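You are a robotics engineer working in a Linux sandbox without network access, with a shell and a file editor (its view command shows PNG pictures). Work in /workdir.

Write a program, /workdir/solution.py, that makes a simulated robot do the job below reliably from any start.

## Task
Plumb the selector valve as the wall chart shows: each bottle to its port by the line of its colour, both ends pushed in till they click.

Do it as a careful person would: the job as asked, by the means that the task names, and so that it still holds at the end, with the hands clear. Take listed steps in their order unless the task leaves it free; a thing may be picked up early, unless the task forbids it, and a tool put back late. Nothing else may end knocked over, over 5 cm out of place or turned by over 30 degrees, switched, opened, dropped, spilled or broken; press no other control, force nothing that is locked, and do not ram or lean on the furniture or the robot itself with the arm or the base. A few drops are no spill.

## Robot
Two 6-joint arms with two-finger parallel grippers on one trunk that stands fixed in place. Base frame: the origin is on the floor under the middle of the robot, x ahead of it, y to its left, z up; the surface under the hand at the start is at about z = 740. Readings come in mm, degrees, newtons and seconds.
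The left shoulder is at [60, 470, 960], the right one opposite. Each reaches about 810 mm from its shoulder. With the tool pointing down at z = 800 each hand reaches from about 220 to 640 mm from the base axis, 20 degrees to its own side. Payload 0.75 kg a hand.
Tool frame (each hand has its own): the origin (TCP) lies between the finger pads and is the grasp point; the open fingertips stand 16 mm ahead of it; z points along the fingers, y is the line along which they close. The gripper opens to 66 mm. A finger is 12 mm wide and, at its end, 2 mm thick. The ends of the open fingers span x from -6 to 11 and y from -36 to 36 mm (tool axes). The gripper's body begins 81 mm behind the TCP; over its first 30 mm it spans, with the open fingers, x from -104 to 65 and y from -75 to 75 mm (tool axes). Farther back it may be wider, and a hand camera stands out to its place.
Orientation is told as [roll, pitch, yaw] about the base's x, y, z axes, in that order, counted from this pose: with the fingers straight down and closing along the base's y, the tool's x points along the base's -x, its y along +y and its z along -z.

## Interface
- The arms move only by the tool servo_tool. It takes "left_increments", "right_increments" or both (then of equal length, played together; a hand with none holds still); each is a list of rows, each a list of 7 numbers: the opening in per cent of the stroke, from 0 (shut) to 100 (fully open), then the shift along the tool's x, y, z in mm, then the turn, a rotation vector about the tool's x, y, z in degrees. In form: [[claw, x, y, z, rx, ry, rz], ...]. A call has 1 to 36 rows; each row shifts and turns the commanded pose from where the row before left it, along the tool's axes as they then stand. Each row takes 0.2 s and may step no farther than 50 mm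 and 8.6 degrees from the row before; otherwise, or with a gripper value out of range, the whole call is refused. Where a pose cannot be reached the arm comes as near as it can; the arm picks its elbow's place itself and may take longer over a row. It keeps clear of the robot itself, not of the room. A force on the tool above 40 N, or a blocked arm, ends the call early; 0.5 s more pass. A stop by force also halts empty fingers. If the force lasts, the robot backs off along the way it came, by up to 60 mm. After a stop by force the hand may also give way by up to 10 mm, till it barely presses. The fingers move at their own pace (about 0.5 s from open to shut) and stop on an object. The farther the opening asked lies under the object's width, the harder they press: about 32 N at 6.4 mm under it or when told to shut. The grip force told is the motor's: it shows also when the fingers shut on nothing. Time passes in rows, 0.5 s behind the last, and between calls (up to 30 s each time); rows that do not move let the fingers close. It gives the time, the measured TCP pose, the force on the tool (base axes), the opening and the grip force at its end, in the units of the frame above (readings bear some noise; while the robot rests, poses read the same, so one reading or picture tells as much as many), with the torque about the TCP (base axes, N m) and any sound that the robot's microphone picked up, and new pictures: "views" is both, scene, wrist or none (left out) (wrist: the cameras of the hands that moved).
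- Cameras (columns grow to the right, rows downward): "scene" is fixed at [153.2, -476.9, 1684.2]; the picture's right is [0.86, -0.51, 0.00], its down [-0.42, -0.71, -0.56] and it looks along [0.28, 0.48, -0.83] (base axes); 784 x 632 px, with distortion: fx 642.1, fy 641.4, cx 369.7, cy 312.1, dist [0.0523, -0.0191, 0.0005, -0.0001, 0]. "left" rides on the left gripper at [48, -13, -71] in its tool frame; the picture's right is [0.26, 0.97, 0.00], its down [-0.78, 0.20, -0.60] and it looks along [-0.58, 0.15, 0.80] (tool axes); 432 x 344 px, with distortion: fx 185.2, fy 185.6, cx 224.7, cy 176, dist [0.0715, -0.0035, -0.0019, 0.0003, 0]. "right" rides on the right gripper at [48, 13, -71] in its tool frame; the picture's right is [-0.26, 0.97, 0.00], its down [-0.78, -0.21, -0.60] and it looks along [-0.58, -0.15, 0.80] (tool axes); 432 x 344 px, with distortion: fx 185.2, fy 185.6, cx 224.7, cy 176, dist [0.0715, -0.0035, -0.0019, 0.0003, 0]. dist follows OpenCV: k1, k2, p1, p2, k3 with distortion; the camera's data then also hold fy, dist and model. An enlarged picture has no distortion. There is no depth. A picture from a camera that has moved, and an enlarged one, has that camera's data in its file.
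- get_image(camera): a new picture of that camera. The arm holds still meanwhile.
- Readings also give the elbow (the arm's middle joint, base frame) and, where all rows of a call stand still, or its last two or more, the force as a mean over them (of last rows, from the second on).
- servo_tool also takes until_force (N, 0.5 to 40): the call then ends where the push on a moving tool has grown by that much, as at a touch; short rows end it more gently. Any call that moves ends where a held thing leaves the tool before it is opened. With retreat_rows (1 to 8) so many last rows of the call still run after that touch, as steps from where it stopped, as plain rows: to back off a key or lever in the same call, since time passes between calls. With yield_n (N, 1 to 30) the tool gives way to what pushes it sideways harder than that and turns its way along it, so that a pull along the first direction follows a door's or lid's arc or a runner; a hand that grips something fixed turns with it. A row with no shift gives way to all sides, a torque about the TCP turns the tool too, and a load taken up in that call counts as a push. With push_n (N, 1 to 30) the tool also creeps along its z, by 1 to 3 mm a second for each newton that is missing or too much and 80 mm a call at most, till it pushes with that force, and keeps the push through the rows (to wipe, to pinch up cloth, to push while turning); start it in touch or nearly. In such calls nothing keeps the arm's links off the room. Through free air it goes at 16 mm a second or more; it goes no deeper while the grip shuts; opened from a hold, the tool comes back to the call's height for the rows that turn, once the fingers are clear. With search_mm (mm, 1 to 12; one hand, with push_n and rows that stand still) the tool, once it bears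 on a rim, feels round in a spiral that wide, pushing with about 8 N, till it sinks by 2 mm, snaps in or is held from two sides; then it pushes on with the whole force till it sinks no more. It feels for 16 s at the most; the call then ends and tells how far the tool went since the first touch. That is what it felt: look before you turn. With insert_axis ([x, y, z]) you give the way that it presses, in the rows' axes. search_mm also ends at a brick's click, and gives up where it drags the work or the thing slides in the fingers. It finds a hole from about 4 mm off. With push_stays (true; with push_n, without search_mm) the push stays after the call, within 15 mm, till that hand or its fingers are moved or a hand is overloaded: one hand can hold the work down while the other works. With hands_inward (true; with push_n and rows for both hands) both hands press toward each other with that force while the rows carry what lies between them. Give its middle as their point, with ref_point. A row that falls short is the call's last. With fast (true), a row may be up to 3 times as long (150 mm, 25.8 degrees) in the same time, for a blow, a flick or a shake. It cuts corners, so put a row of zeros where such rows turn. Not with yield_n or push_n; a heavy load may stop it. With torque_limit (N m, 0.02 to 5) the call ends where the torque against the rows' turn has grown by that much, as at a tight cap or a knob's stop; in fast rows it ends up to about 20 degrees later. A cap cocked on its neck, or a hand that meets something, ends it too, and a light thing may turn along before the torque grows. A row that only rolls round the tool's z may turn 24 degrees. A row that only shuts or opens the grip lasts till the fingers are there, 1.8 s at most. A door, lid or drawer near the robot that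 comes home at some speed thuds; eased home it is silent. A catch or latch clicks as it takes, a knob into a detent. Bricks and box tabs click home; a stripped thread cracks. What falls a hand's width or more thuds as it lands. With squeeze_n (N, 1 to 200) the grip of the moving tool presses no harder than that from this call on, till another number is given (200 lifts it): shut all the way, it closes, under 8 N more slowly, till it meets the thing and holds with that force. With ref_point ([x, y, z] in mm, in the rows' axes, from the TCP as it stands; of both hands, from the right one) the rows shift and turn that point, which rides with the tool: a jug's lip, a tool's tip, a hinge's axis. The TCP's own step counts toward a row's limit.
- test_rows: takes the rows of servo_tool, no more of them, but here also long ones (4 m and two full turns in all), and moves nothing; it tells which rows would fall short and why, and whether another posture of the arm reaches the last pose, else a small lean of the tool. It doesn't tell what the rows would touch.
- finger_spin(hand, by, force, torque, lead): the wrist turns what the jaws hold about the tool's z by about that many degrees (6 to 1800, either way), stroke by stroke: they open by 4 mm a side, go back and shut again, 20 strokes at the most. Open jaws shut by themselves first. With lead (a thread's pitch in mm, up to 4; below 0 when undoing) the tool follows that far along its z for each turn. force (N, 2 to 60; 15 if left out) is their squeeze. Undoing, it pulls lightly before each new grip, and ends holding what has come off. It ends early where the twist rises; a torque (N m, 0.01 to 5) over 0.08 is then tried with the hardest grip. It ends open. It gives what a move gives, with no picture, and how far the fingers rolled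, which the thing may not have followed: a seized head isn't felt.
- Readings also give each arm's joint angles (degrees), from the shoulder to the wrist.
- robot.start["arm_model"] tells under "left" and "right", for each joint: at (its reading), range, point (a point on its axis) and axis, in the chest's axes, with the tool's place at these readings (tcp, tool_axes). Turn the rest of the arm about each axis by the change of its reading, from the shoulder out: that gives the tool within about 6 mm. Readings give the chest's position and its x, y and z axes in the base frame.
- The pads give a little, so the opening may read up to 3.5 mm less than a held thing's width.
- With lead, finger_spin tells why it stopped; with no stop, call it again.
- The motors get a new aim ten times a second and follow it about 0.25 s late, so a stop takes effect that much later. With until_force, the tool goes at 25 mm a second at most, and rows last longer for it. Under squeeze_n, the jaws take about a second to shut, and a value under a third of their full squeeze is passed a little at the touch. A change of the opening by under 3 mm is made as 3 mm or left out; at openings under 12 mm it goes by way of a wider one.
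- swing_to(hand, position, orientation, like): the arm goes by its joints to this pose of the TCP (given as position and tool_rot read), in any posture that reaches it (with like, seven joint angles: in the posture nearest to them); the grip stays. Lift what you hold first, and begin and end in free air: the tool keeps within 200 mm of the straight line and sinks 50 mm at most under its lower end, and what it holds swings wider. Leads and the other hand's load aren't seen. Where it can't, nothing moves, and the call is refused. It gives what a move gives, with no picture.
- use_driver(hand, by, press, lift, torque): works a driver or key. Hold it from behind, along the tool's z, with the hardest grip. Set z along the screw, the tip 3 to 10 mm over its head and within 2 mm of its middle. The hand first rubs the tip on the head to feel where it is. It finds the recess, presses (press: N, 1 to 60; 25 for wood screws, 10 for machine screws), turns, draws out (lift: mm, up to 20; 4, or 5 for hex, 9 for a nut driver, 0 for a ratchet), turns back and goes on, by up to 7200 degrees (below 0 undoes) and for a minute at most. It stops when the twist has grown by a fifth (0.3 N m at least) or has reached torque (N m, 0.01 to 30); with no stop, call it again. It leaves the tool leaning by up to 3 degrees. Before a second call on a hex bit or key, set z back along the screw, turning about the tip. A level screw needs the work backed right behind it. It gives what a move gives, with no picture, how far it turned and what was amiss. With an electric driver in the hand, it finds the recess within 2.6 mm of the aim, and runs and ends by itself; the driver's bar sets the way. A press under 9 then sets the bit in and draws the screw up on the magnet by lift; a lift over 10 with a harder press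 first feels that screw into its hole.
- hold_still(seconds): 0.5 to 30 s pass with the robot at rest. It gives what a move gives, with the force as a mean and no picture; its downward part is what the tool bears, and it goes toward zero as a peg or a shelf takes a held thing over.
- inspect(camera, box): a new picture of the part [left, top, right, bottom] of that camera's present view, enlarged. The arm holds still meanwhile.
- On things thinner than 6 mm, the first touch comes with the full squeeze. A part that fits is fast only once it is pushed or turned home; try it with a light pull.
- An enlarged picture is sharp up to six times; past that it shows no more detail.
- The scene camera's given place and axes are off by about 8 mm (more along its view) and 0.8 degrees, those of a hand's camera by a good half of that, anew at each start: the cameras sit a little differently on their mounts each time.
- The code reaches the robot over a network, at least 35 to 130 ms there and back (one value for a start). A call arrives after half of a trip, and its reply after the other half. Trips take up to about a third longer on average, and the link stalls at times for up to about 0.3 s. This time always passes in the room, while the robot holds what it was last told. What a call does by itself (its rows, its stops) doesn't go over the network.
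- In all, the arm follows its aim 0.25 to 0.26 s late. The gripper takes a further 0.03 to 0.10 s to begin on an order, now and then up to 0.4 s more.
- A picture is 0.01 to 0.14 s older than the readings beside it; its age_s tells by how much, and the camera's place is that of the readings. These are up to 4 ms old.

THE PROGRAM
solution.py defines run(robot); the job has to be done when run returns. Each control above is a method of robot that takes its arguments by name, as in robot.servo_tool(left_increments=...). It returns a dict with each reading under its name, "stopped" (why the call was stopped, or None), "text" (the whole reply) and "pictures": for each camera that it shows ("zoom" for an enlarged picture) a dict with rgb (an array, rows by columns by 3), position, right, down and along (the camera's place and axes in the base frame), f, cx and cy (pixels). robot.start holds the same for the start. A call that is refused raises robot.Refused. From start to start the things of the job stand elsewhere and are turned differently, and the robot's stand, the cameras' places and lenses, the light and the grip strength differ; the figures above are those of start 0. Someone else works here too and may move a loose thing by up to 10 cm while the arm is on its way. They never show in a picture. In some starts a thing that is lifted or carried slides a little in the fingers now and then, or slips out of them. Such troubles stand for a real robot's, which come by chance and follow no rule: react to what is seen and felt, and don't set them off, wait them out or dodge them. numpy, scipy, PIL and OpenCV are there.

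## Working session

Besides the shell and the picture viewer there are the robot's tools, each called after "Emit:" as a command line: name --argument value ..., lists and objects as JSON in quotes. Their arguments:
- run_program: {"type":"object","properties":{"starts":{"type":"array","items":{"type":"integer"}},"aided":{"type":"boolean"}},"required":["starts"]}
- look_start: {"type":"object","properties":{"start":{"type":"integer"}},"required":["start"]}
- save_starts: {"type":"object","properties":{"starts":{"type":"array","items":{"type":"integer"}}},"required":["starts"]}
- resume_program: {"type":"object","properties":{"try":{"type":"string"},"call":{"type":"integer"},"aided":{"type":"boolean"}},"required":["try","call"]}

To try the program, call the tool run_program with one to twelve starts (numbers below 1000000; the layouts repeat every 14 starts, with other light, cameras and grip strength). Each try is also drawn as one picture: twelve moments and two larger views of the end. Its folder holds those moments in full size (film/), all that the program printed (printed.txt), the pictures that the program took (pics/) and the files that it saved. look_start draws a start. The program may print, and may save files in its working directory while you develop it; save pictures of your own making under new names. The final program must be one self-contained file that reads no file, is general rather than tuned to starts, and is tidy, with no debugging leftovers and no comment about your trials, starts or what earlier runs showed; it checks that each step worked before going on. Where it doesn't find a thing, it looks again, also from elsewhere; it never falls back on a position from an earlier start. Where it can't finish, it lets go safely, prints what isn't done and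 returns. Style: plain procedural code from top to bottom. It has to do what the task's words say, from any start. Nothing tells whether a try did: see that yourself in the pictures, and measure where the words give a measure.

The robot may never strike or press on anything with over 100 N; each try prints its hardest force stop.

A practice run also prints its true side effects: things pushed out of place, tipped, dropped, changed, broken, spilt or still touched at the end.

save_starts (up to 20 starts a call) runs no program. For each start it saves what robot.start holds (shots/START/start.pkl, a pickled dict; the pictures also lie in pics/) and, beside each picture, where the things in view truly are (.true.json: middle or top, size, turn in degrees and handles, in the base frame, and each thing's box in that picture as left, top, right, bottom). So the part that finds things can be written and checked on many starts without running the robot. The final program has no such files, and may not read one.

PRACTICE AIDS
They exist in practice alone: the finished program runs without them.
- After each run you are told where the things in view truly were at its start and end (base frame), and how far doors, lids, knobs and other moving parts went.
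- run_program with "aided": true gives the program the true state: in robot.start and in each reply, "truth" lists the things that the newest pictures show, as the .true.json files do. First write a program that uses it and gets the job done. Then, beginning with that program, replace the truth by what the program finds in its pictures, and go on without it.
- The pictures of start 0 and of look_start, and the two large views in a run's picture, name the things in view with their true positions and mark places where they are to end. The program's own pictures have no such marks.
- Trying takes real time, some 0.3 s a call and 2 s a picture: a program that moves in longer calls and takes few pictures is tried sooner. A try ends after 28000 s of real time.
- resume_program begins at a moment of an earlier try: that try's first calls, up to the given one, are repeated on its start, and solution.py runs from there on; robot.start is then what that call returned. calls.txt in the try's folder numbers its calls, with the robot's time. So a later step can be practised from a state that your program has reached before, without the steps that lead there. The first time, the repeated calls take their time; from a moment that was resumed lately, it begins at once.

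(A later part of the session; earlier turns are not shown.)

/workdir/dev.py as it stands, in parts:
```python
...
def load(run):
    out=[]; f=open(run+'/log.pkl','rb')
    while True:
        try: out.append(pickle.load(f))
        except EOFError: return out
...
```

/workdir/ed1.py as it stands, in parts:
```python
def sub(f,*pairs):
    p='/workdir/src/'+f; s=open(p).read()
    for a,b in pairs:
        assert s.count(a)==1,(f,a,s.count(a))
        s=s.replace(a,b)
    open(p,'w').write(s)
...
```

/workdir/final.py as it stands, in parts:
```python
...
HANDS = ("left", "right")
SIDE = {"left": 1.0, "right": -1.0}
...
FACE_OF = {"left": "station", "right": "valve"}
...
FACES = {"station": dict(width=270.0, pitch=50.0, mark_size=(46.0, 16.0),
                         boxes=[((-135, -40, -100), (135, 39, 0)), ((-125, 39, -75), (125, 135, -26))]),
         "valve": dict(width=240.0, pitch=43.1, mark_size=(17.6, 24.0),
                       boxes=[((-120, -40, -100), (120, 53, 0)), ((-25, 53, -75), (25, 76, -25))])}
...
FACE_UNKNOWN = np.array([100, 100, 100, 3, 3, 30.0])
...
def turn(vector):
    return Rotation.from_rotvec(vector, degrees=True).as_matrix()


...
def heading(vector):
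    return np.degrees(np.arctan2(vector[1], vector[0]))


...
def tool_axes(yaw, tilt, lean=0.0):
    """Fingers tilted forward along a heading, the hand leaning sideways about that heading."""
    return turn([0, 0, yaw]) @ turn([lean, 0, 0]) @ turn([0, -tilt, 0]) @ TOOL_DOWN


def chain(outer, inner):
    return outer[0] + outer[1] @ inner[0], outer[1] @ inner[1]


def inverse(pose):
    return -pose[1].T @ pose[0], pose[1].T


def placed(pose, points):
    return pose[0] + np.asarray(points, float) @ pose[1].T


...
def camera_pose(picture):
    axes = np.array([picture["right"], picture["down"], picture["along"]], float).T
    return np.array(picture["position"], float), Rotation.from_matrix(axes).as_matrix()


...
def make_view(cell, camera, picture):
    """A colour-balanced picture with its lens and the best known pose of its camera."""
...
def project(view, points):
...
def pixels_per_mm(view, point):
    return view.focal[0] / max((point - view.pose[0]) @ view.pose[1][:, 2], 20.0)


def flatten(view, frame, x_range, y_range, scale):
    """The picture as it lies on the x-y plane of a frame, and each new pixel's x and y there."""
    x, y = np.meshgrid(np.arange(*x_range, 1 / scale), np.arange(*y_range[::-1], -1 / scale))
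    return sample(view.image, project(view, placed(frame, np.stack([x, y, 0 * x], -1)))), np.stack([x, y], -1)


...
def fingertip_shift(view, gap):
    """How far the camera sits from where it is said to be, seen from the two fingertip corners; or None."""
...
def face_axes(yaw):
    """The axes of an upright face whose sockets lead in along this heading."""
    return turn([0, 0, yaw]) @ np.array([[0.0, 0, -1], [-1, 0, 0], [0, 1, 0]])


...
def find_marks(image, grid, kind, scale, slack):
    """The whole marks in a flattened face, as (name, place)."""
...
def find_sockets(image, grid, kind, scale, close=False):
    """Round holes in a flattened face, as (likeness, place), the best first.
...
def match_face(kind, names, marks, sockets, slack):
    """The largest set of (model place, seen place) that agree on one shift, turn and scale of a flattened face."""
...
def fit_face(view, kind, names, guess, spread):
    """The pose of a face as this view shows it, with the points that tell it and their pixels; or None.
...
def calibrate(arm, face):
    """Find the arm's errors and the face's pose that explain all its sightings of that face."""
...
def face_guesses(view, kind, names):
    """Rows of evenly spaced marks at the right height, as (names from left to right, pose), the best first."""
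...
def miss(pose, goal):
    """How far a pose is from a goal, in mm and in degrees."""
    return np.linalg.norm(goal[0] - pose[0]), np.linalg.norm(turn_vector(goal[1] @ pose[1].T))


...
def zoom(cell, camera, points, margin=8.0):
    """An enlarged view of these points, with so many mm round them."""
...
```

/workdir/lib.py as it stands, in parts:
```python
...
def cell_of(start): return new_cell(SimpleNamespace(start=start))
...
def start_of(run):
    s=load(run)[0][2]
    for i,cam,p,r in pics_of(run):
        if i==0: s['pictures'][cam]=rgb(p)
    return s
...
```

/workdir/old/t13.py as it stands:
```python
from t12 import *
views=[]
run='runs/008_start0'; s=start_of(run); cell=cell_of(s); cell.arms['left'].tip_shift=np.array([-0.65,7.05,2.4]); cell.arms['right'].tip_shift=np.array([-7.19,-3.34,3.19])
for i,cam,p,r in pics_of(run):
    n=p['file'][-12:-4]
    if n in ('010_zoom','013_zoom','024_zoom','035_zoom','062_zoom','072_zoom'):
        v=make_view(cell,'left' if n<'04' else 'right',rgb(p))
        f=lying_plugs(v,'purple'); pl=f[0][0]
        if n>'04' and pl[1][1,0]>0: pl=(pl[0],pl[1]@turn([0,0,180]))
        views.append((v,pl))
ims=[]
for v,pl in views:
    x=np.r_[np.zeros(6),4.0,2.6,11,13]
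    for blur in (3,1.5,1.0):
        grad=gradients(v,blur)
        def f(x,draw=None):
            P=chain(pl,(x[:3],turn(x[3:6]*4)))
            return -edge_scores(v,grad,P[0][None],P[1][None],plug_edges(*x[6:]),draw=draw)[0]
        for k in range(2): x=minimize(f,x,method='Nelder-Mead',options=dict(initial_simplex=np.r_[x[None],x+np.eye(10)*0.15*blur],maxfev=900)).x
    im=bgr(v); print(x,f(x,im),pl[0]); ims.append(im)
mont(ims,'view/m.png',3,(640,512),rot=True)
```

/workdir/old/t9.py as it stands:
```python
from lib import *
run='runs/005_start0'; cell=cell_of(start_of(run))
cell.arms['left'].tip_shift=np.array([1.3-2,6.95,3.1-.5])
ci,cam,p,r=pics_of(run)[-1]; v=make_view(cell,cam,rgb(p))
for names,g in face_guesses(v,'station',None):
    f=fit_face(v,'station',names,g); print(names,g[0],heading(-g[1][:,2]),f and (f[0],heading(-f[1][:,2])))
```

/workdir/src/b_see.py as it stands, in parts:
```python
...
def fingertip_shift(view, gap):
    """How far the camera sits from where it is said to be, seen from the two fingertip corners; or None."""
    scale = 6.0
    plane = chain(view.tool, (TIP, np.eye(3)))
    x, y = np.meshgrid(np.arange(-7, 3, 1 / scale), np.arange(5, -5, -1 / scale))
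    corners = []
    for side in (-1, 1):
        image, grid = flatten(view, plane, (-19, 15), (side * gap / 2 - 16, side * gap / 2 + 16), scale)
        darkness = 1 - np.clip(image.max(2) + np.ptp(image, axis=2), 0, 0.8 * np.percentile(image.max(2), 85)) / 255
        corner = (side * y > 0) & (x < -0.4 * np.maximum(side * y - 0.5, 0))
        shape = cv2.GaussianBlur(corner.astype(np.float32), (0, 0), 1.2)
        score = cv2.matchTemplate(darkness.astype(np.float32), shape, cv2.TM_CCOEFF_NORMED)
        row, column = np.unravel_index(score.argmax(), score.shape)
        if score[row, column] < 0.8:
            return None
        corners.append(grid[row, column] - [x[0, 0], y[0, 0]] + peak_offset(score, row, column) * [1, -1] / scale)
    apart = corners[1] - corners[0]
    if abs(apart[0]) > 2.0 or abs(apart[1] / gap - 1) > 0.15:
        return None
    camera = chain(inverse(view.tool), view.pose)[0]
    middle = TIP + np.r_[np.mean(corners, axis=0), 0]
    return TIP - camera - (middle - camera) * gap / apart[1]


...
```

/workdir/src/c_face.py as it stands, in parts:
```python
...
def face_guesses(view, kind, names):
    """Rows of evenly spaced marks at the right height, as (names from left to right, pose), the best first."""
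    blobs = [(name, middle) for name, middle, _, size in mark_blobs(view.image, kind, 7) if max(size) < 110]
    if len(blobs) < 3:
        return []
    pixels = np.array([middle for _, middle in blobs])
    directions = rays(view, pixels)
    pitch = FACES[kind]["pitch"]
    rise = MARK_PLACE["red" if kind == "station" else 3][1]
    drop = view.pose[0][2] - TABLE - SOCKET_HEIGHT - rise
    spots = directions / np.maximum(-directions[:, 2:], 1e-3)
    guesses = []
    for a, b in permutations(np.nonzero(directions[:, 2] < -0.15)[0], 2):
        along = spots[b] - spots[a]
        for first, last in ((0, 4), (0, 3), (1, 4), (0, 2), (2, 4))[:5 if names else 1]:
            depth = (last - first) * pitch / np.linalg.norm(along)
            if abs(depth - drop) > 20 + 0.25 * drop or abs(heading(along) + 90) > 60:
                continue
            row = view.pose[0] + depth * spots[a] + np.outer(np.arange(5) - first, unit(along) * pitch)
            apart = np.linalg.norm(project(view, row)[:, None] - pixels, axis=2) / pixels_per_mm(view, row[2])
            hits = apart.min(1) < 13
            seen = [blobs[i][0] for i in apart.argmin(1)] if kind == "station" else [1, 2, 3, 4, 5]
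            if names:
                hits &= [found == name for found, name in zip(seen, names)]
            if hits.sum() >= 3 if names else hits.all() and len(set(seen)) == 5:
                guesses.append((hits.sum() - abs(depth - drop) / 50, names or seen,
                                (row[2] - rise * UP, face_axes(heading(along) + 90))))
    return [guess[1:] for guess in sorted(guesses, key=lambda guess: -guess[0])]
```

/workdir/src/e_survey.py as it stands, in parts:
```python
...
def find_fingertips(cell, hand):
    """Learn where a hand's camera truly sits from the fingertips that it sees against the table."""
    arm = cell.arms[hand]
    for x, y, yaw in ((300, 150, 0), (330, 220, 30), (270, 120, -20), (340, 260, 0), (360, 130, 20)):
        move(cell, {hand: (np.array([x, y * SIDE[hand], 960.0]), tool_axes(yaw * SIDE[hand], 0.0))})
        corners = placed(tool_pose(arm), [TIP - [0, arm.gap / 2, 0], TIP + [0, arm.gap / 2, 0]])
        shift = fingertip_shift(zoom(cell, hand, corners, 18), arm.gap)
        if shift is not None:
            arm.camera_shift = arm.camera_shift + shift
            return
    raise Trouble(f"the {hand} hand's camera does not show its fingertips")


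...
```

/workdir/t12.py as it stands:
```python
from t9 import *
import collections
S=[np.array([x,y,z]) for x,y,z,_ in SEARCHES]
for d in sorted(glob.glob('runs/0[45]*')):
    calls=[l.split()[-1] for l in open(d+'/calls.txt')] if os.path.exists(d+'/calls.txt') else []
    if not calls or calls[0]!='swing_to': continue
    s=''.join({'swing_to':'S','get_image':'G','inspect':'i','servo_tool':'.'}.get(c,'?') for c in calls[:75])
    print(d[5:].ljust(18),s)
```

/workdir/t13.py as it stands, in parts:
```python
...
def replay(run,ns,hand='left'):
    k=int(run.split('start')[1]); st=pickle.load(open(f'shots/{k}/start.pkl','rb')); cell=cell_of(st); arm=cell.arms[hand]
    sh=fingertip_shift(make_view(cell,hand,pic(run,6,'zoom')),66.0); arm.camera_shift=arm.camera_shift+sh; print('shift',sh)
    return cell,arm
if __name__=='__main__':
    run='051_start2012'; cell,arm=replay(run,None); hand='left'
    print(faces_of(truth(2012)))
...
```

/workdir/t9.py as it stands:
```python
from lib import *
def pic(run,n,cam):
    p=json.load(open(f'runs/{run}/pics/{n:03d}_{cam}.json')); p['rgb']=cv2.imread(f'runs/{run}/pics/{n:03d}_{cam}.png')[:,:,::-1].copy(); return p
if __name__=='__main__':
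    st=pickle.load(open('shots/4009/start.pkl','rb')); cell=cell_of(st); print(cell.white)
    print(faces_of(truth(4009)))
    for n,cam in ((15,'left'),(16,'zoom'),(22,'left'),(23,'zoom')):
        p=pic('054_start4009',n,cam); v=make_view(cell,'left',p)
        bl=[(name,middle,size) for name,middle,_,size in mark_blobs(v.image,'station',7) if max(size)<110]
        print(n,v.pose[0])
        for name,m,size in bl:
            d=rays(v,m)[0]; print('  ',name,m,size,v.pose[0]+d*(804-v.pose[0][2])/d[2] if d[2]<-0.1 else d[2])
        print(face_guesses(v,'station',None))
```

View /workdir/view/m.png

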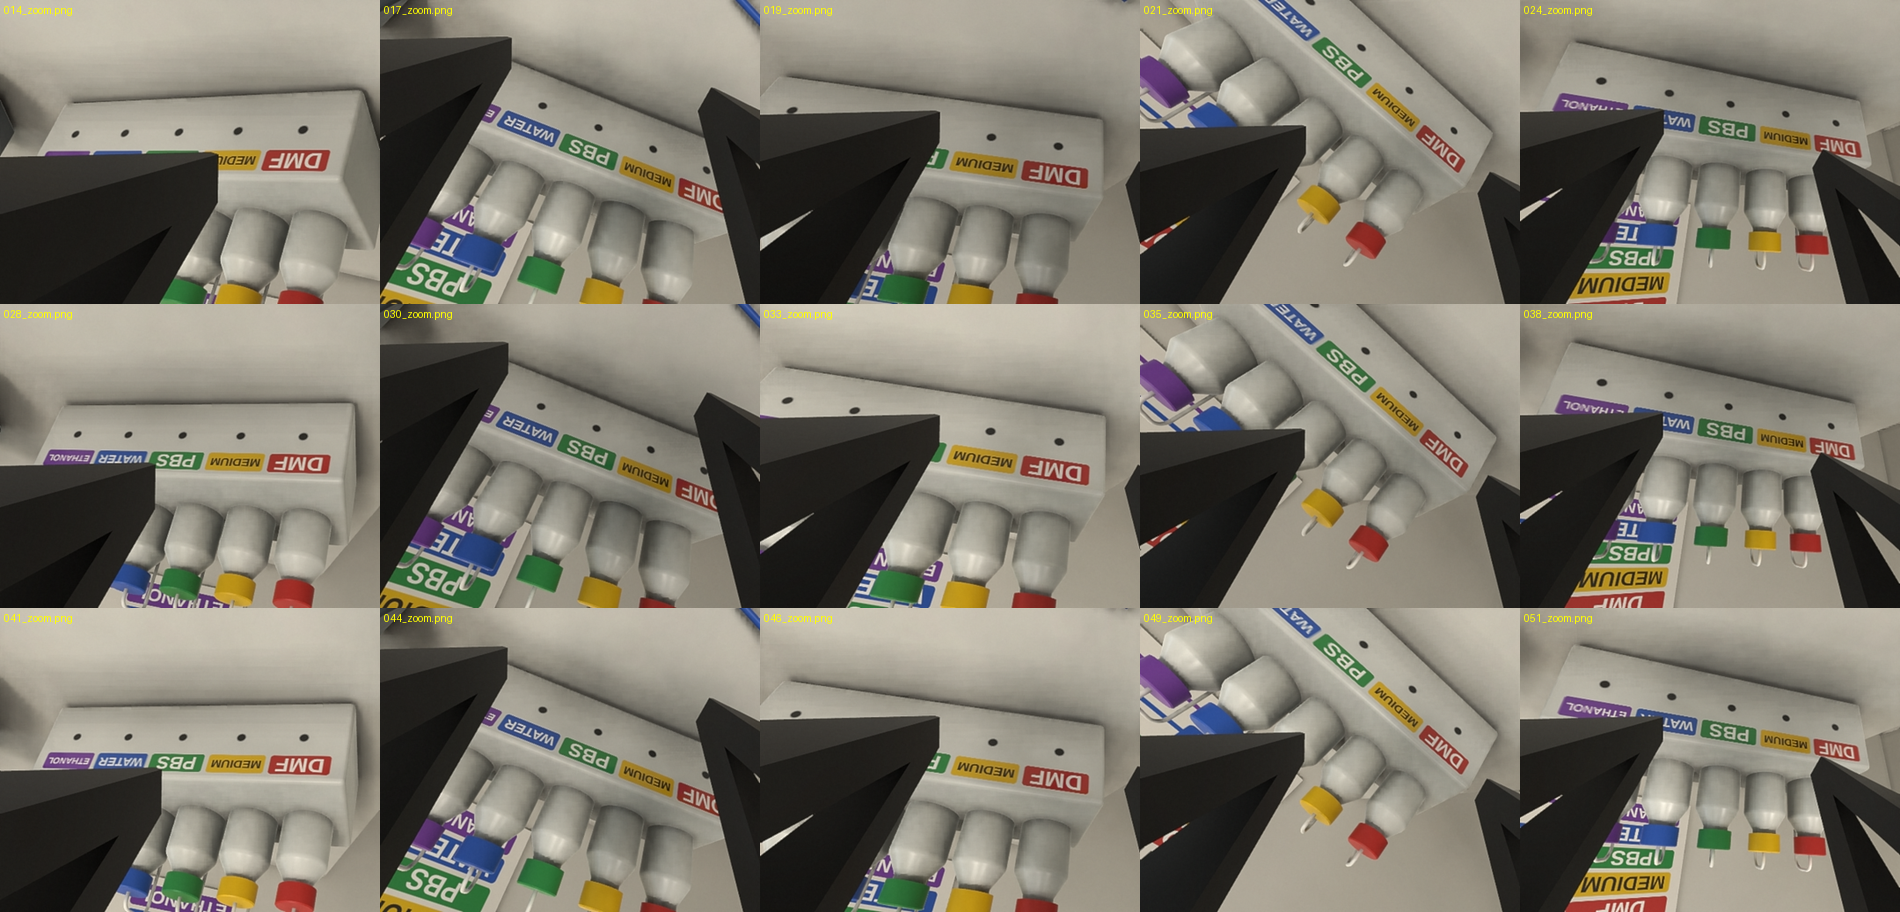

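```bash
cd /workdir && cat > t14.py <<'E'
from t13 import *
def dbg_fit(view, kind, names, guess, spread):
    scale, face = 3.0, guess
    half = FACES[kind]["width"] / 2
    upright = face_axes(heading(-guess[1][:, 2]))
    near, any_height = spread[0] < 10, spread[2] > 10
    for slack in (0.03, 0.0) if near else (0.2, 0.06, 0.0):
        margin = 10 + 200 * slack
        image, grid = flatten(view, face, (-half - margin, half + margin), (-margin, 40 + margin), scale)
        sockets = [at for _, at in find_sockets(image, grid, kind, scale)[:10]]
        marks=find_marks(image, grid, kind, scale, slack)
        pairs = match_face(kind, names, marks, sockets, slack)
        print('   slack',slack,'marks',marks,'sockets',sockets,'pairs',len(pairs))
        IMS.append(cv2.resize(np.clip(image,0,255).astype(np.uint8)[:,:,::-1],(600,220)))
        if len(pairs) < (3 if near else 4):
            return None
        models, places = np.array(pairs).transpose(1, 0, 2)
        seen = project(view, placed(face, places))
        noise = max(0.15 * pixels_per_mm(view, face[0]), 0.2)
        def moved(change):
            return guess[0] + change[:3], turn(change[3:]) @ upright
        def residuals(change):
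            return np.r_[(project(view, placed(moved(change), models)) - seen).ravel() / noise, change / spread]
        fit = least_squares(residuals, least_squares(residuals, np.zeros(6)).x, loss="soft_l1")
        face = moved(fit.x); print('     fit',fit.x,np.abs(fit.fun[:-6]).reshape(-1, 2).max(1))
    good = np.abs(fit.fun[:-6]).reshape(-1, 2).max(1) < 3
    return face
IMS=[]
if __name__=='__main__':
    run='051_start2012'; cell,arm=replay(run,None); hand='left'
    for g,zs in ((('zoom',13),(14,17,19,21,24)),(('left',27),(28,30,33,35,38))):
        names,face=face_guesses(make_view(cell,hand,pic(run,g[1],g[0])),'station',cell.names.get(hand))[0]; cell.names[hand]=names
        arm.sightings=[]
        for n in zs:
            v=make_view(cell,hand,pic(run,n,'zoom')); fit=fit_face(v,'station',names,face,FACE_UNKNOWN)
            if fit:
                arm.sightings.append((v,*fit[1:])); face,mis=calibrate(arm,fit[0] if len(arm.sightings)==1 else face)
            else: print(n,None); dbg_fit(v,'station',names,face,FACE_UNKNOWN)
    while len(IMS)%3: IMS.append(IMS[0]*0)
    cv2.imwrite('view/m.png',np.vstack([np.hstack(IMS[i:i+3]) for i in range(0,len(IMS),3)]))
E
python t14.py
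```

```text
shift [-8.29  2.65  9.94]
19 None
   slack 0.2 marks [('red', array([-99.56,  22.37])), ('yellow', array([-49.65,  22.18]))] sockets [array([-99.72,  -1.74]), array([-49.55,  -1.95])] pairs 4
     fit [-0.21 -0.45 -1.9  -0.08  0.48 -0.18] [0.29 0.39 0.38 0.29]
   slack 0.06 marks [('red', array([-100.05,   24.06])), ('yellow', array([-50.01,  24.01]))] sockets [array([-100.06,    0.01]), array([-49.94,   0.01])] pairs 4
     fit [-0.54 -0.54 -1.67 -0.14  0.45 -0.31] [0.15 0.18 0.14 0.11]
   slack 0.0 marks [('red', array([-99.9 ,  24.01])), ('yellow', array([-50.01,  24.01]))] sockets [array([-100.02,   -0.01]), array([-49.98,   0.02])] pairs 4
     fit [-0.24 -0.45 -1.87 -0.07  0.6  -0.12] [0.22 0.28 0.28 0.22]
21 None
   slack 0.2 marks [('red', array([-98.56,  24.89])), ('yellow', array([-49.49,  25.08])), ('green', array([-0.09, 25.47])), ('blue', array([44.93, 25.93]))] sockets [array([0.1 , 1.74]), array([-49.23,   1.45]), array([-98.52,   1.17])] pairs 7
     fit [ 4.19  0.62 -2.05  1.06  2.16  2.68] [7.21 6.52 3.68 0.38 7.85 3.23 6.22]
   slack 0.06 marks [('red', array([-100.14,   23.66])), ('yellow', array([-50.59,  23.5 ])), ('green', array([ 1.04, 23.3 ])), ('blue', array([49.58, 23.37]))] sockets [array([-49.93,   0.02]), array([-99.57,   0.58]), array([ 1.39, -0.55])] pairs 7
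     fit [ 4.29  0.6  -2.08  1.25  1.77  2.72] [8.22 6.4  5.13 1.63 3.49 0.18 6.02]
   slack 0.0 marks [('red', array([-100.32,   23.76])), ('yellow', array([-50.62,  23.51])), ('blue', array([49.4 , 23.39]))] sockets [array([-49.97,  -0.02]), array([-99.63,   0.57]), array([ 1.39, -0.62])] pairs 5
     fit [ 5.6   1.18 -3.51  1.11  0.65  1.97] [0.73 3.28 0.25 0.3  1.97]
30 None
   slack 0.2 marks [('red', array([-102.9 ,   16.27])), ('yellow', array([-55.27,  14.88])), ('green', array([-1.76, 13.61])), ('blue', array([51.77, 12.27]))] sockets [array([ -2.43, -12.23]), array([-56.12, -10.92]), array([ 51.2 , -13.55])] pairs 7
     fit [-10.64  -2.43  -4.92  -1.12   0.37  -4.59] [ 3.53 12.94  3.97  0.44  6.35  6.38  4.6 ]
   slack 0.06 marks [('red', array([-99.49,  24.03])), ('yellow', array([-51.38,  23.89])), ('green', array([ 0.64, 24.11])), ('blue', array([50.19, 24.22]))] sockets [array([49.61,  0.58]), array([-0.05, -0.09]), array([-52.13,  -0.8 ])] pairs 7
     fit [-10.65  -2.4   -4.9   -1.28   0.78  -4.51] [12.57  2.96  3.54  8.77  4.27  0.51  2.1 ]
   slack 0.0 marks [('green', array([ 0.66, 23.99])), ('blue', array([50.32, 24.02]))] sockets [array([-0.02, -0.11]), array([49.65,  0.51]), array([-52.07,  -0.77])] pairs 4
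     fit [-11.42  -2.77  -4.38   0.43   0.92  -1.13] [0.27 0.22 0.25 0.26]
35 None
   slack 0.2 marks [('red', array([-101.91,   25.41])), ('yellow', array([-52.69,  25.34])), ('green', array([-3.67, 25.29])), ('blue', array([40.42, 25.64]))] sockets [array([-102.27,    1.38]), array([-3.59,  1.41]), array([-52.83,   1.38])] pairs 7
     fit [ 3.61  4.27 -3.04  1.91  3.31  3.63] [6.71 4.35 6.93 0.45 6.41 9.31 3.63]
   slack 0.06 marks [('red', array([-100.17,   23.62])), ('yellow', array([-50.59,  23.41])), ('green', array([ 1.29, 23.2 ])), ('blue', array([49.66, 23.4 ]))] sockets [array([-49.91,   0.01]), array([ 1.66, -0.64]), array([-99.49,   0.67])] pairs 7
     fit [ 3.58  4.22 -2.87  2.19  2.73  3.74] [9.74 7.5  5.62 1.44 4.62 0.19 6.23]
   slack 0.0 marks [('red', array([-100.24,   23.84])), ('yellow', array([-50.66,  23.45])), ('blue', array([49.4 , 23.39]))] sockets [array([-49.98,  -0.03]), array([-99.49,   0.71]), array([ 1.6 , -0.76])] pairs 5
     fit [ 5.15  4.85 -4.45  1.99  1.29  2.82] [0.72 3.81 0.35 0.23 2.46]
```

View /workdir/view/m.png

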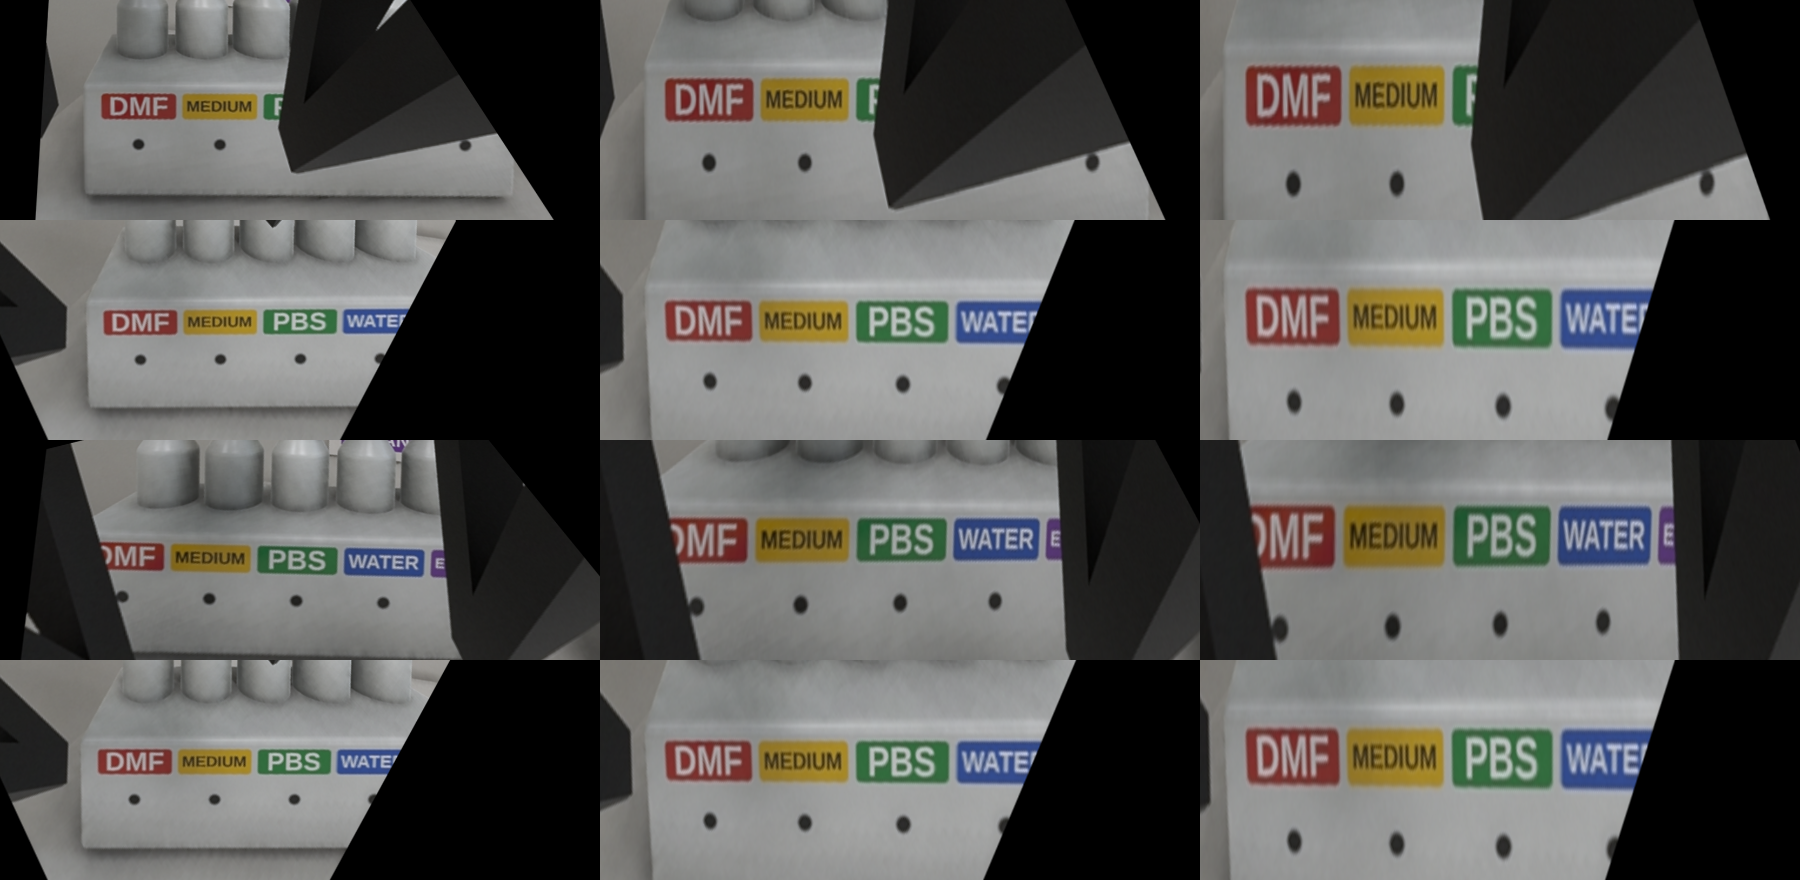

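```bash
cd /workdir && cp -r src old/src9 && cp final.py old/final9.py && nproc && cat > t15.py <<'E'
# early-phase benchmark: collect (run, hand, search views, survey views)
from t9 import *
from multiprocessing import Pool
def seq(run):
    out=[]
    for f in sorted(glob.glob(f'runs/{run}/pics/*.json')):
        n,cam=os.path.basename(f)[:-5].split('_'); out.append((int(n),cam))
    return out
def start_for(run):
    k=int(run.split('start')[1])
    if os.path.exists(f'runs/{run}/log.pkl'): return start_of('runs/'+run)
    if os.path.exists(f'shots/{k}/start.pkl'): return pickle.load(open(f'shots/{k}/start.pkl','rb'))
if __name__=='__main__':
    runs={}
    for d in sorted(glob.glob('runs/0[45]*')):
        run=d[5:]; k=int(run.split('start')[1]); runs[k]=run
    print(len(runs),[k for k,r in runs.items() if not(os.path.exists(f'runs/{r}/log.pkl') or os.path.exists(f'shots/{k}/start.pkl'))])
E
python t15.py
```

```text
2
67 [2001, 2002, 2003, 2004, 2008, 2009, 4002, 4003, 4004, 4005, 4011]
```

Emit:
save_starts --starts '[2001,2002,2003,2004,2008,2009,4002,4003,4004,4005,4011]'

```text
shots/2001: start.pkl, pics/000_scene.true.json, pics/000_right.true.json, pics/000_left.true.json
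shots/2002: start.pkl, pics/000_scene.true.json, pics/000_right.true.json, pics/000_left.true.json
shots/2003: start.pkl, pics/000_scene.true.json, pics/000_right.true.json, pics/000_left.true.json
shots/2004: start.pkl, pics/000_scene.true.json, pics/000_right.true.json, pics/000_left.true.json
shots/2008: start.pkl, pics/000_scene.true.json, pics/000_right.true.json, pics/000_left.true.json
shots/2009: start.pkl, pics/000_scene.true.json, pics/000_right.true.json, pics/000_left.true.json
shots/4002: start.pkl, pics/000_scene.true.json, pics/000_right.true.json, pics/000_left.true.json
shots/4003: start.pkl, pics/000_scene.true.json, pics/000_right.true.json, pics/000_left.true.json
shots/4004: start.pkl, pics/000_scene.true.json, pics/000_right.true.json, pics/000_left.true.json
shots/4005: start.pkl, pics/000_scene.true.json, pics/000_right.true.json, pics/000_left.true.json
shots/4011: start.pkl, pics/000_scene.true.json, pics/000_right.true.json, pics/000_left.true.json
```

```bash
cd /workdir && cat > t16.py <<'E'
# split every run's early phase into search/survey pictures for both hands -> early.pkl
from t15 import *
def split(run):
    st=start_for(run); cell=cell_of(st); items=seq(run); out={h:dict(tips=[],search=[],survey=[]) for h in HANDS}
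    hand='left'; 
    for n,cam in items:
        if n<5: continue
        p=json.load(open(f'runs/{run}/pics/{n:03d}_{cam}.json')); pos=np.array(p['position'])
        if pos[2]>1300: continue
        h=cam if cam in HANDS else ('left' if np.dot(p['right'],[0,0,0])==0 and hand=='left' else 'right')
        # which hand? test by the tool pose that the mount gives
        best=None
        for hh in HANDS:
            tool=chain(camera_pose(p),inverse(cell.arms[hh].mount))
            for x,y,yaw in ((300, 150, 0), (330, 220, 30), (270, 120, -20), (340, 260, 0), (360, 130, 20)):
                m=miss(tool,(np.array([x,y*SIDE[hh],960.]),tool_axes(yaw*SIDE[hh],0.)))
                if m[0]<20 and m[1]<5: best=(hh,'tips')
        if best: hand=best[0]; out[hand]['tips'].append((n,cam)); continue
        tool=chain(camera_pose(p),inverse(cell.arms[hand].mount))
        kind='survey'
        for x,y,z,yaw in ((340, 150, 950, 0), (340, 220, 930, 0), (330, 80, 930, 0), (290, 150, 960, 15), (370, 150, 960, -15)):
            m=miss(tool,(np.array([x,y*SIDE[hand],z]),tool_axes(yaw*SIDE[hand],35.)))
            if m[0]<(45 if cam in HANDS else 0) and m[1]<10: kind='search'; last=pos
        if cam=='zoom' and 'last' in dir() and np.linalg.norm(pos-last)<1.5: kind='search'
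        if kind=='survey' and cam in HANDS: break
        out[hand][kind].append((n,cam))
    return out
if __name__=='__main__':
    runs={}
    for d in sorted(glob.glob('runs/0[45]*')):
        run=d[5:]; k=int(run.split('start')[1]); runs[k]=run
    E={r:split(r) for r in runs.values()}
    pickle.dump(E,open('early.pkl','wb'))
    for r,e in E.items(): print(r[4:],[(len(e[h]['tips']),len(e[h]['search']),len(e[h]['survey'])) for h in HANDS],end='; ')
E
sleep 5; python t16.py
```

```text
start15 [(1, 2, 6), (1, 2, 5)]; start21 [(1, 2, 5), (1, 2, 6)]; start22 [(1, 2, 5), (1, 2, 6)]; start23 [(1, 2, 6), (1, 2, 5)]; start26 [(1, 3, 5), (1, 2, 5)]; start29 [(1, 2, 6), (1, 2, 5)]; start35 [(1, 2, 5), (1, 2, 6)]; start2 [(1, 3, 4), (1, 2, 6)]; start456791 [(1, 2, 5), (1, 2, 4)]; start202 [(1, 11, 6), (1, 2, 5)]; start204 [(1, 4, 6), (1, 2, 6)]; start209 [(1, 2, 5), (1, 2, 4)]; start213 [(1, 2, 5), (1, 2, 4)]; start236 [(1, 2, 6), (1, 2, 5)]; start238 [(1, 2, 5), (1, 2, 6)]; start248 [(1, 2, 4), (1, 2, 5)]; start256 [(1, 2, 5), (1, 2, 5)]; start286 [(1, 15, 18), (1, 2, 5)]; start289 [(2, 2, 6), (1, 2, 5)]; start291 [(1, 9, 5), (1, 2, 6)]; start292 [(1, 3, 6), (1, 2, 5)]; start1001 [(1, 2, 5), (1, 2, 6)]; start1002 [(1, 4, 6), (1, 2, 6)]; start1003 [(1, 2, 6), (1, 2, 5)]; start1004 [(1, 2, 4), (1, 2, 5)]; start1005 [(1, 6, 5), (1, 2, 6)]; start1006 [(1, 3, 5), (1, 2, 5)]; start1007 [(1, 2, 5), (1, 2, 4)]; start1008 [(1, 2, 5), (1, 2, 6)]; start1009 [(1, 4, 6), (1, 2, 5)]; start1010 [(1, 2, 4), (1, 2, 5)]; start1011 [(1, 2, 5), (1, 2, 4)]; start1012 [(1, 2, 5), (1, 2, 5)]; start2001 [(1, 2, 5), (1, 2, 4)]; start2002 [(1, 2, 5), (1, 2, 6)]; start2003 [(1, 2, 6), (1, 2, 5)]; start2004 [(1, 2, 4), (1, 2, 5)]; start2005 [(1, 3, 5), (1, 2, 4)]; start2006 [(1, 3, 5), (1, 2, 5)]; start2007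 [(1, 6, 6), (1, 2, 5)]; start2008 [(1, 2, 6), (1, 2, 5)]; start2009 [(1, 2, 5), (1, 2, 6)]; start2010 [(1, 4, 6), (1, 2, 6)]; start2011 [(1, 3, 6), (1, 2, 5)]; start2012 [(1, 9, 12), (1, 2, 5)]; start3001 [(1, 9, 6), (1, 2, 5)]; start3004 [(1, 10, 6), (1, 2, 6)]; start3008 [(1, 2, 5), (1, 2, 5)]; start3015 [(1, 2, 6), (1, 4, 5)]; start3029 [(1, 3, 6), (1, 2, 5)]; start3043 [(1, 3, 6), (1, 2, 5)]; start3057 [(1, 2, 6), (1, 2, 5)]; start3002 [(1, 2, 6), (1, 2, 5)]; start3071 [(1, 2, 6), (1, 2, 5)]; start3085 [(1, 6, 6), (1, 2, 5)]; start4001 [(1, 8, 5), (1, 2, 6)]; start4002 [(1, 2, 5), (1, 2, 5)]; start4003 [(1, 2, 5), (1, 2, 4)]; start4004 [(1, 2, 5), (1, 2, 6)]; start4005 [(1, 2, 6), (1, 2, 5)]; start4006 [(1, 3, 4), (1, 2, 6)]; start4007 [(1, 3, 5), (1, 2, 4)]; start4008 [(1, 3, 6), (1, 2, 5)]; start4009 [(1, 10, 0), (0, 0, 0)]; start4010 [(5, 0, 0), (0, 0, 0)]; start4011 [(1, 2, 5), (1, 2, 6)]; start4012 [(1, 10, 6), (1, 2, 6)]; 
```

```bash
cd /workdir && cat > t17.py <<'E'
from t15 import *
import sys
E=pickle.load(open('early.pkl','rb'))
def job(run):
    cv2.setNumThreads(1)
    st=start_for(run); cell=cell_of(st); res={}
    for hand in HANDS:
        e=E[run][hand]; arm=cell.arms[hand]; kind=FACE_OF[hand]
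        for n,cam in e['tips']:
            sh=fingertip_shift(make_view(cell,hand,pic(run,n,cam)),66.0)
            if sh is not None: arm.camera_shift=arm.camera_shift+sh; break
        guesses=[]; face=None; sights=[]
        for n,cam in e['search']:
            v=make_view(cell,hand,pic(run,n,cam))
            g=face_guesses(v,kind,None if hand=='left' else [1,2,3,4,5]); ok=0
            for names,guess in g[:3]:
                if hand=='left' and list(names)!=['red','yellow','green','blue','purple']: ok=-1; continue
                ok=max(ok,1)
                fit=fit_face(v,kind,names,guess,FACE_UNKNOWN)
                if fit:
                    ok=2
                    if cam=='zoom' and face is None or cam=='zoom' and not e['survey']: face=fit[0]; first=(v,*fit[1:]); cell.names[hand]=names
                    break
            guesses.append(ok)
        mis=None
        if face is not None:
            arm.sightings=[first]; face,mis=calibrate(arm,face)
            for n,cam in e['survey']:
                v=make_view(cell,hand,pic(run,n,cam)); fit=fit_face(v,kind,cell.names[hand],face,FACE_UNKNOWN)
                sights.append(len(fit[1]) if fit else 0)
                if fit: arm.sightings.append((v,*fit[1:])); face,mis=calibrate(arm,face)
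        res[hand]=dict(guesses=guesses,sights=sights,mis=mis,face=face,shift=arm.camera_shift,errors=arm.errors)
    return run,res
if __name__=='__main__':
    with Pool(2) as P: R=dict(P.map(job,list(E)))
    pickle.dump(R,open(sys.argv[1],'wb'))
    for h in HANDS:
        g=np.concatenate([r[h]['guesses'] for r in R.values()]); s=np.concatenate([r[h]['sights'] for r in R.values()])
        print(h,'search',{int(x):int((g==x).sum()) for x in np.unique(g)},'survey ok',(s>0).sum(),'of',len(s),'points',s.sum(),'misfit',np.mean([r[h]['mis'] for r in R.values() if r[h]['mis']]),np.max([r[h]['mis'] for r in R.values() if r[h]['mis']]))
        print('   weak',[(k[9:],r[h]['sights']) for k,r in R.items() if np.count_nonzero(r[h]['sights'])<4])
E
time python t17.py e_old.pkl
```

```text
left search {0: 100, 1: 48, 2: 89} survey ok 326 of 367 points 2231.0 misfit 0.8591080696620744 1.7285407411148965
   weak [('1005', [7, 0, 0, 5, 9]), ('2002', [7, 6, 0, 0, 10]), ('4009', []), ('4010', [])]
right search {1: 2, 2: 130} survey ok 334 of 336 points 2339.0 misfit 0.7801678760091562 0.9890215671265012
   weak [('4007', [9, 5, 0, 7]), ('4009', []), ('4010', [])]
real	2m25.028s
user	4m7.518s
sys	0m16.128s
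```

```bash
cd /workdir && python - <<'E'
from ed1 import sub
sub('src/c_face.py',
("""        noise = max(0.15 * pixels_per_mm(view, face[0]), 0.2)

        def moved""","""        maybe_cut = 15 * slack * (models[:, 1:2] > 0) * (kind == "station")
        noise = np.maximum((0.15 + maybe_cut) * pixels_per_mm(view, face[0]), 0.2)

        def moved"""),
("""return np.r_[(project(view, placed(moved(change), models)) - seen).ravel() / noise, change / spread]""",
 """return np.r_[((project(view, placed(moved(change), models)) - seen) / noise).ravel(), change / spread]"""),
("""            hits = apart.min(1) < 13
""","""            hits = apart.min(1) < (21 if kind == "station" else 13)
"""))
sub('src/b_see.py',
("""image, grid = flatten(view, plane, (-19, 15), (side * gap / 2 - 16, side * gap / 2 + 16), scale)""",
 """image, grid = flatten(view, plane, (-24, 21), (side * gap / 2 - 22, side * gap / 2 + 22), scale)"""),
("""    if abs(apart[0]) > 2.0 or abs(apart[1] / gap - 1) > 0.15:""","""    if abs(apart[0]) > 2.5 or not 0.75 < apart[1] / gap < 1.35:"""))
sub('src/e_survey.py',("zoom(cell, hand, corners, 18), arm.gap)","zoom(cell, hand, corners, 26), arm.gap)"))
E
time python t17.py e_new.pkl
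```

```text
left search {0: 100, 1: 48, 2: 89} survey ok 326 of 367 points 2231.0 misfit 0.8591080696620744 1.7285407411148965
   weak [('1005', [7, 0, 0, 5, 9]), ('2002', [7, 6, 0, 0, 10]), ('4009', []), ('4010', [])]
right search {1: 2, 2: 130} survey ok 334 of 336 points 2339.0 misfit 0.7801678760091562 0.9890215671265012
   weak [('4007', [9, 5, 0, 7]), ('4009', []), ('4010', [])]Traceback (most recent call last):
  File "<stdin>", line 2, in <module>
  File "/workdir/ed1.py", line 2, in sub
    p='/workdir/src/'+f; s=open(p).read()
                           ~~~~^^^
FileNotFoundError: [Errno 2] No such file or directory: '/workdir/src/src/c_face.py'

real	2m24.767s
user	4m8.061s
sys	0m16.078s
```

```bash
cd /workdir && python - <<'E' && time python t17.py e_new.pkl
from ed1 import sub
sub('c_face.py',
("""        noise = max(0.15 * pixels_per_mm(view, face[0]), 0.2)

        def moved""","""        maybe_cut = 15 * slack * (models[:, 1:2] > 0) * (kind == "station")
        noise = np.maximum((0.15 + maybe_cut) * pixels_per_mm(view, face[0]), 0.2)

        def moved"""),
("""return np.r_[(project(view, placed(moved(change), models)) - seen).ravel() / noise, change / spread]""",
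 """return np.r_[((project(view, placed(moved(change), models)) - seen) / noise).ravel(), change / spread]"""),
("""            hits = apart.min(1) < 13
""","""            hits = apart.min(1) < (21 if kind == "station" else 13)
"""))
sub('b_see.py',
("""image, grid = flatten(view, plane, (-19, 15), (side * gap / 2 - 16, side * gap / 2 + 16), scale)""",
 """image, grid = flatten(view, plane, (-24, 21), (side * gap / 2 - 22, side * gap / 2 + 22), scale)"""),
("""    if abs(apart[0]) > 2.0 or abs(apart[1] / gap - 1) > 0.15:""","""    if abs(apart[0]) > 2.5 or not 0.75 < apart[1] / gap < 1.35:"""))
sub('e_survey.py',("zoom(cell, hand, corners, 18), arm.gap)","zoom(cell, hand, corners, 26), arm.gap)"))
E
```

```text
left search {-1: 5, 0: 38, 1: 85, 2: 109} survey ok 332 of 367 points 2272.0 misfit 0.8041608872514941 1.5491589850048086
   weak [('4009', []), ('4010', [])]
right search {1: 2, 2: 130} survey ok 334 of 336 points 2337.0 misfit 0.7805512574292569 0.9879836524131759
   weak [('4007', [9, 5, 0, 7]), ('4009', []), ('4010', [])]
real	2m33.363s
user	4m28.017s
sys	0m17.164s
```

```bash
cd /workdir && cat > t18.py <<'E'
from t15 import *
E=pickle.load(open('early.pkl','rb')); R=pickle.load(open('e_new.pkl','rb'))
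ims=[]
for run,r in R.items():
    for (n,cam),g in zip(E[run]['left']['search'],r['left']['guesses']):
        if g==-1:
            cell=cell_of(start_for(run)); cell.arms['left'].camera_shift=r['left']['shift']; v=make_view(cell,'left',pic(run,n,cam)); G=face_guesses(v,'station',None)
            print(run,n,cam,[(names,p[0],bool(fit_face(v,'station',names,p,FACE_UNKNOWN))) for names,p in G[:3]],r['left']['face'] and r['left']['face'][0])
    for (n,cam),g in zip(E[run]['left']['survey'],r['left']['sights']):
        if g==0:
            im=cv2.resize(cv2.imread(f'runs/{run}/pics/{n:03d}_{cam}.png'),(270,215)); cv2.putText(im,f'{run[9:]} {n}',(3,15),0,0.5,(0,255,255),1); ims.append(im)
while len(ims)%7: ims.append(ims[0]*0)
cv2.imwrite('view/m.png',np.vstack([np.hstack(ims[i:i+7]) for i in range(0,len(ims),7)]))
print({k[9:]:r['left']['guesses'] for k,r in R.items() if len(r['left']['guesses'])>2})
E
python t18.py
```

```text
052_start3015 9 left [(['red', 'yellow', 'green', 'blue', 'purple'], array([579.3 , 119.03, 776.94]), False), (['red', 'yellow', 'purple', 'green', 'blue'], array([770.88, 141.08, 822.37]), False)] [587.98 121.8  789.54]
052_start3029 9 left [(['red', 'yellow', 'green', 'blue', 'purple'], array([559.39, 114.94, 789.72]), False), (['red', 'yellow', 'purple', 'green', 'blue'], array([772.18, 141.19, 825.98]), False)] [588.19 121.74 791.53]
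052_start3043 9 left [(['red', 'yellow', 'green', 'blue', 'purple'], array([585.02, 117.49, 776.55]), False), (['red', 'yellow', 'purple', 'green', 'blue'], array([780.89, 141.4 , 822.71]), False)] [588.14 122.03 790.  ]
053_start3085 9 left [(['red', 'yellow', 'purple', 'green', 'blue'], array([772.63, 140.02, 825.7 ]), False)] [588.05 121.8  790.25]
054_start4009 9 left [(['red', 'yellow', 'purple', 'green', 'blue'], array([769.03, 145.67, 826.22]), False)] [592.95 122.99 790.42]
{'26': [1, 2, 2], '2': [1, 2, 2], '202': [1, 2, 0, 0, 1, 2, 1, 0, 1, 2, 2], '204': [1, 2, 1, 2], '286': [1, 2, 0, 0, 1, 2, 1, 0, 1, 2, 2, 1, 2, 1, 2], '291': [1, 2, 0, 0, 1, 2, 0, 2, 2], '292': [1, 2, 2], '1002': [0, 0, 1, 2], '1005': [0, 0, 0, 0, 1, 2], '1006': [1, 2, 2], '1009': [1, 1, 2, 2], '2005': [1, 2, 2], '2006': [1, 2, 2], '2007': [0, 0, 0, 0, 1, 2], '2010': [1, 2, 1, 2], '2011': [1, 2, 2], '2012': [0, 0, 0, 2, 2, 1, 2, 1, 2], '3001': [1, 2, 0, 2, 1, 2, 1, 2, 2], '3004': [0, 0, 1, 2, 0, 0, 1, 2, 1, 2], '3029': [-1, 2, 2], '3043': [-1, 2, 2], '3085': [-1, 0, 0, 0, 1, 2], '4001': [1, 2, 1, 0, 1, 2, 1, 2], '4006': [1, 2, 2], '4007': [1, 2, 2], '4008': [1, 2, 2], '4009': [-1, 0, 0, 0, 1, 2, 0, 0, 1, 1], '4012': [1, 2, 1, 2, 0, 0, 1, 2, 1, 2]}
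```

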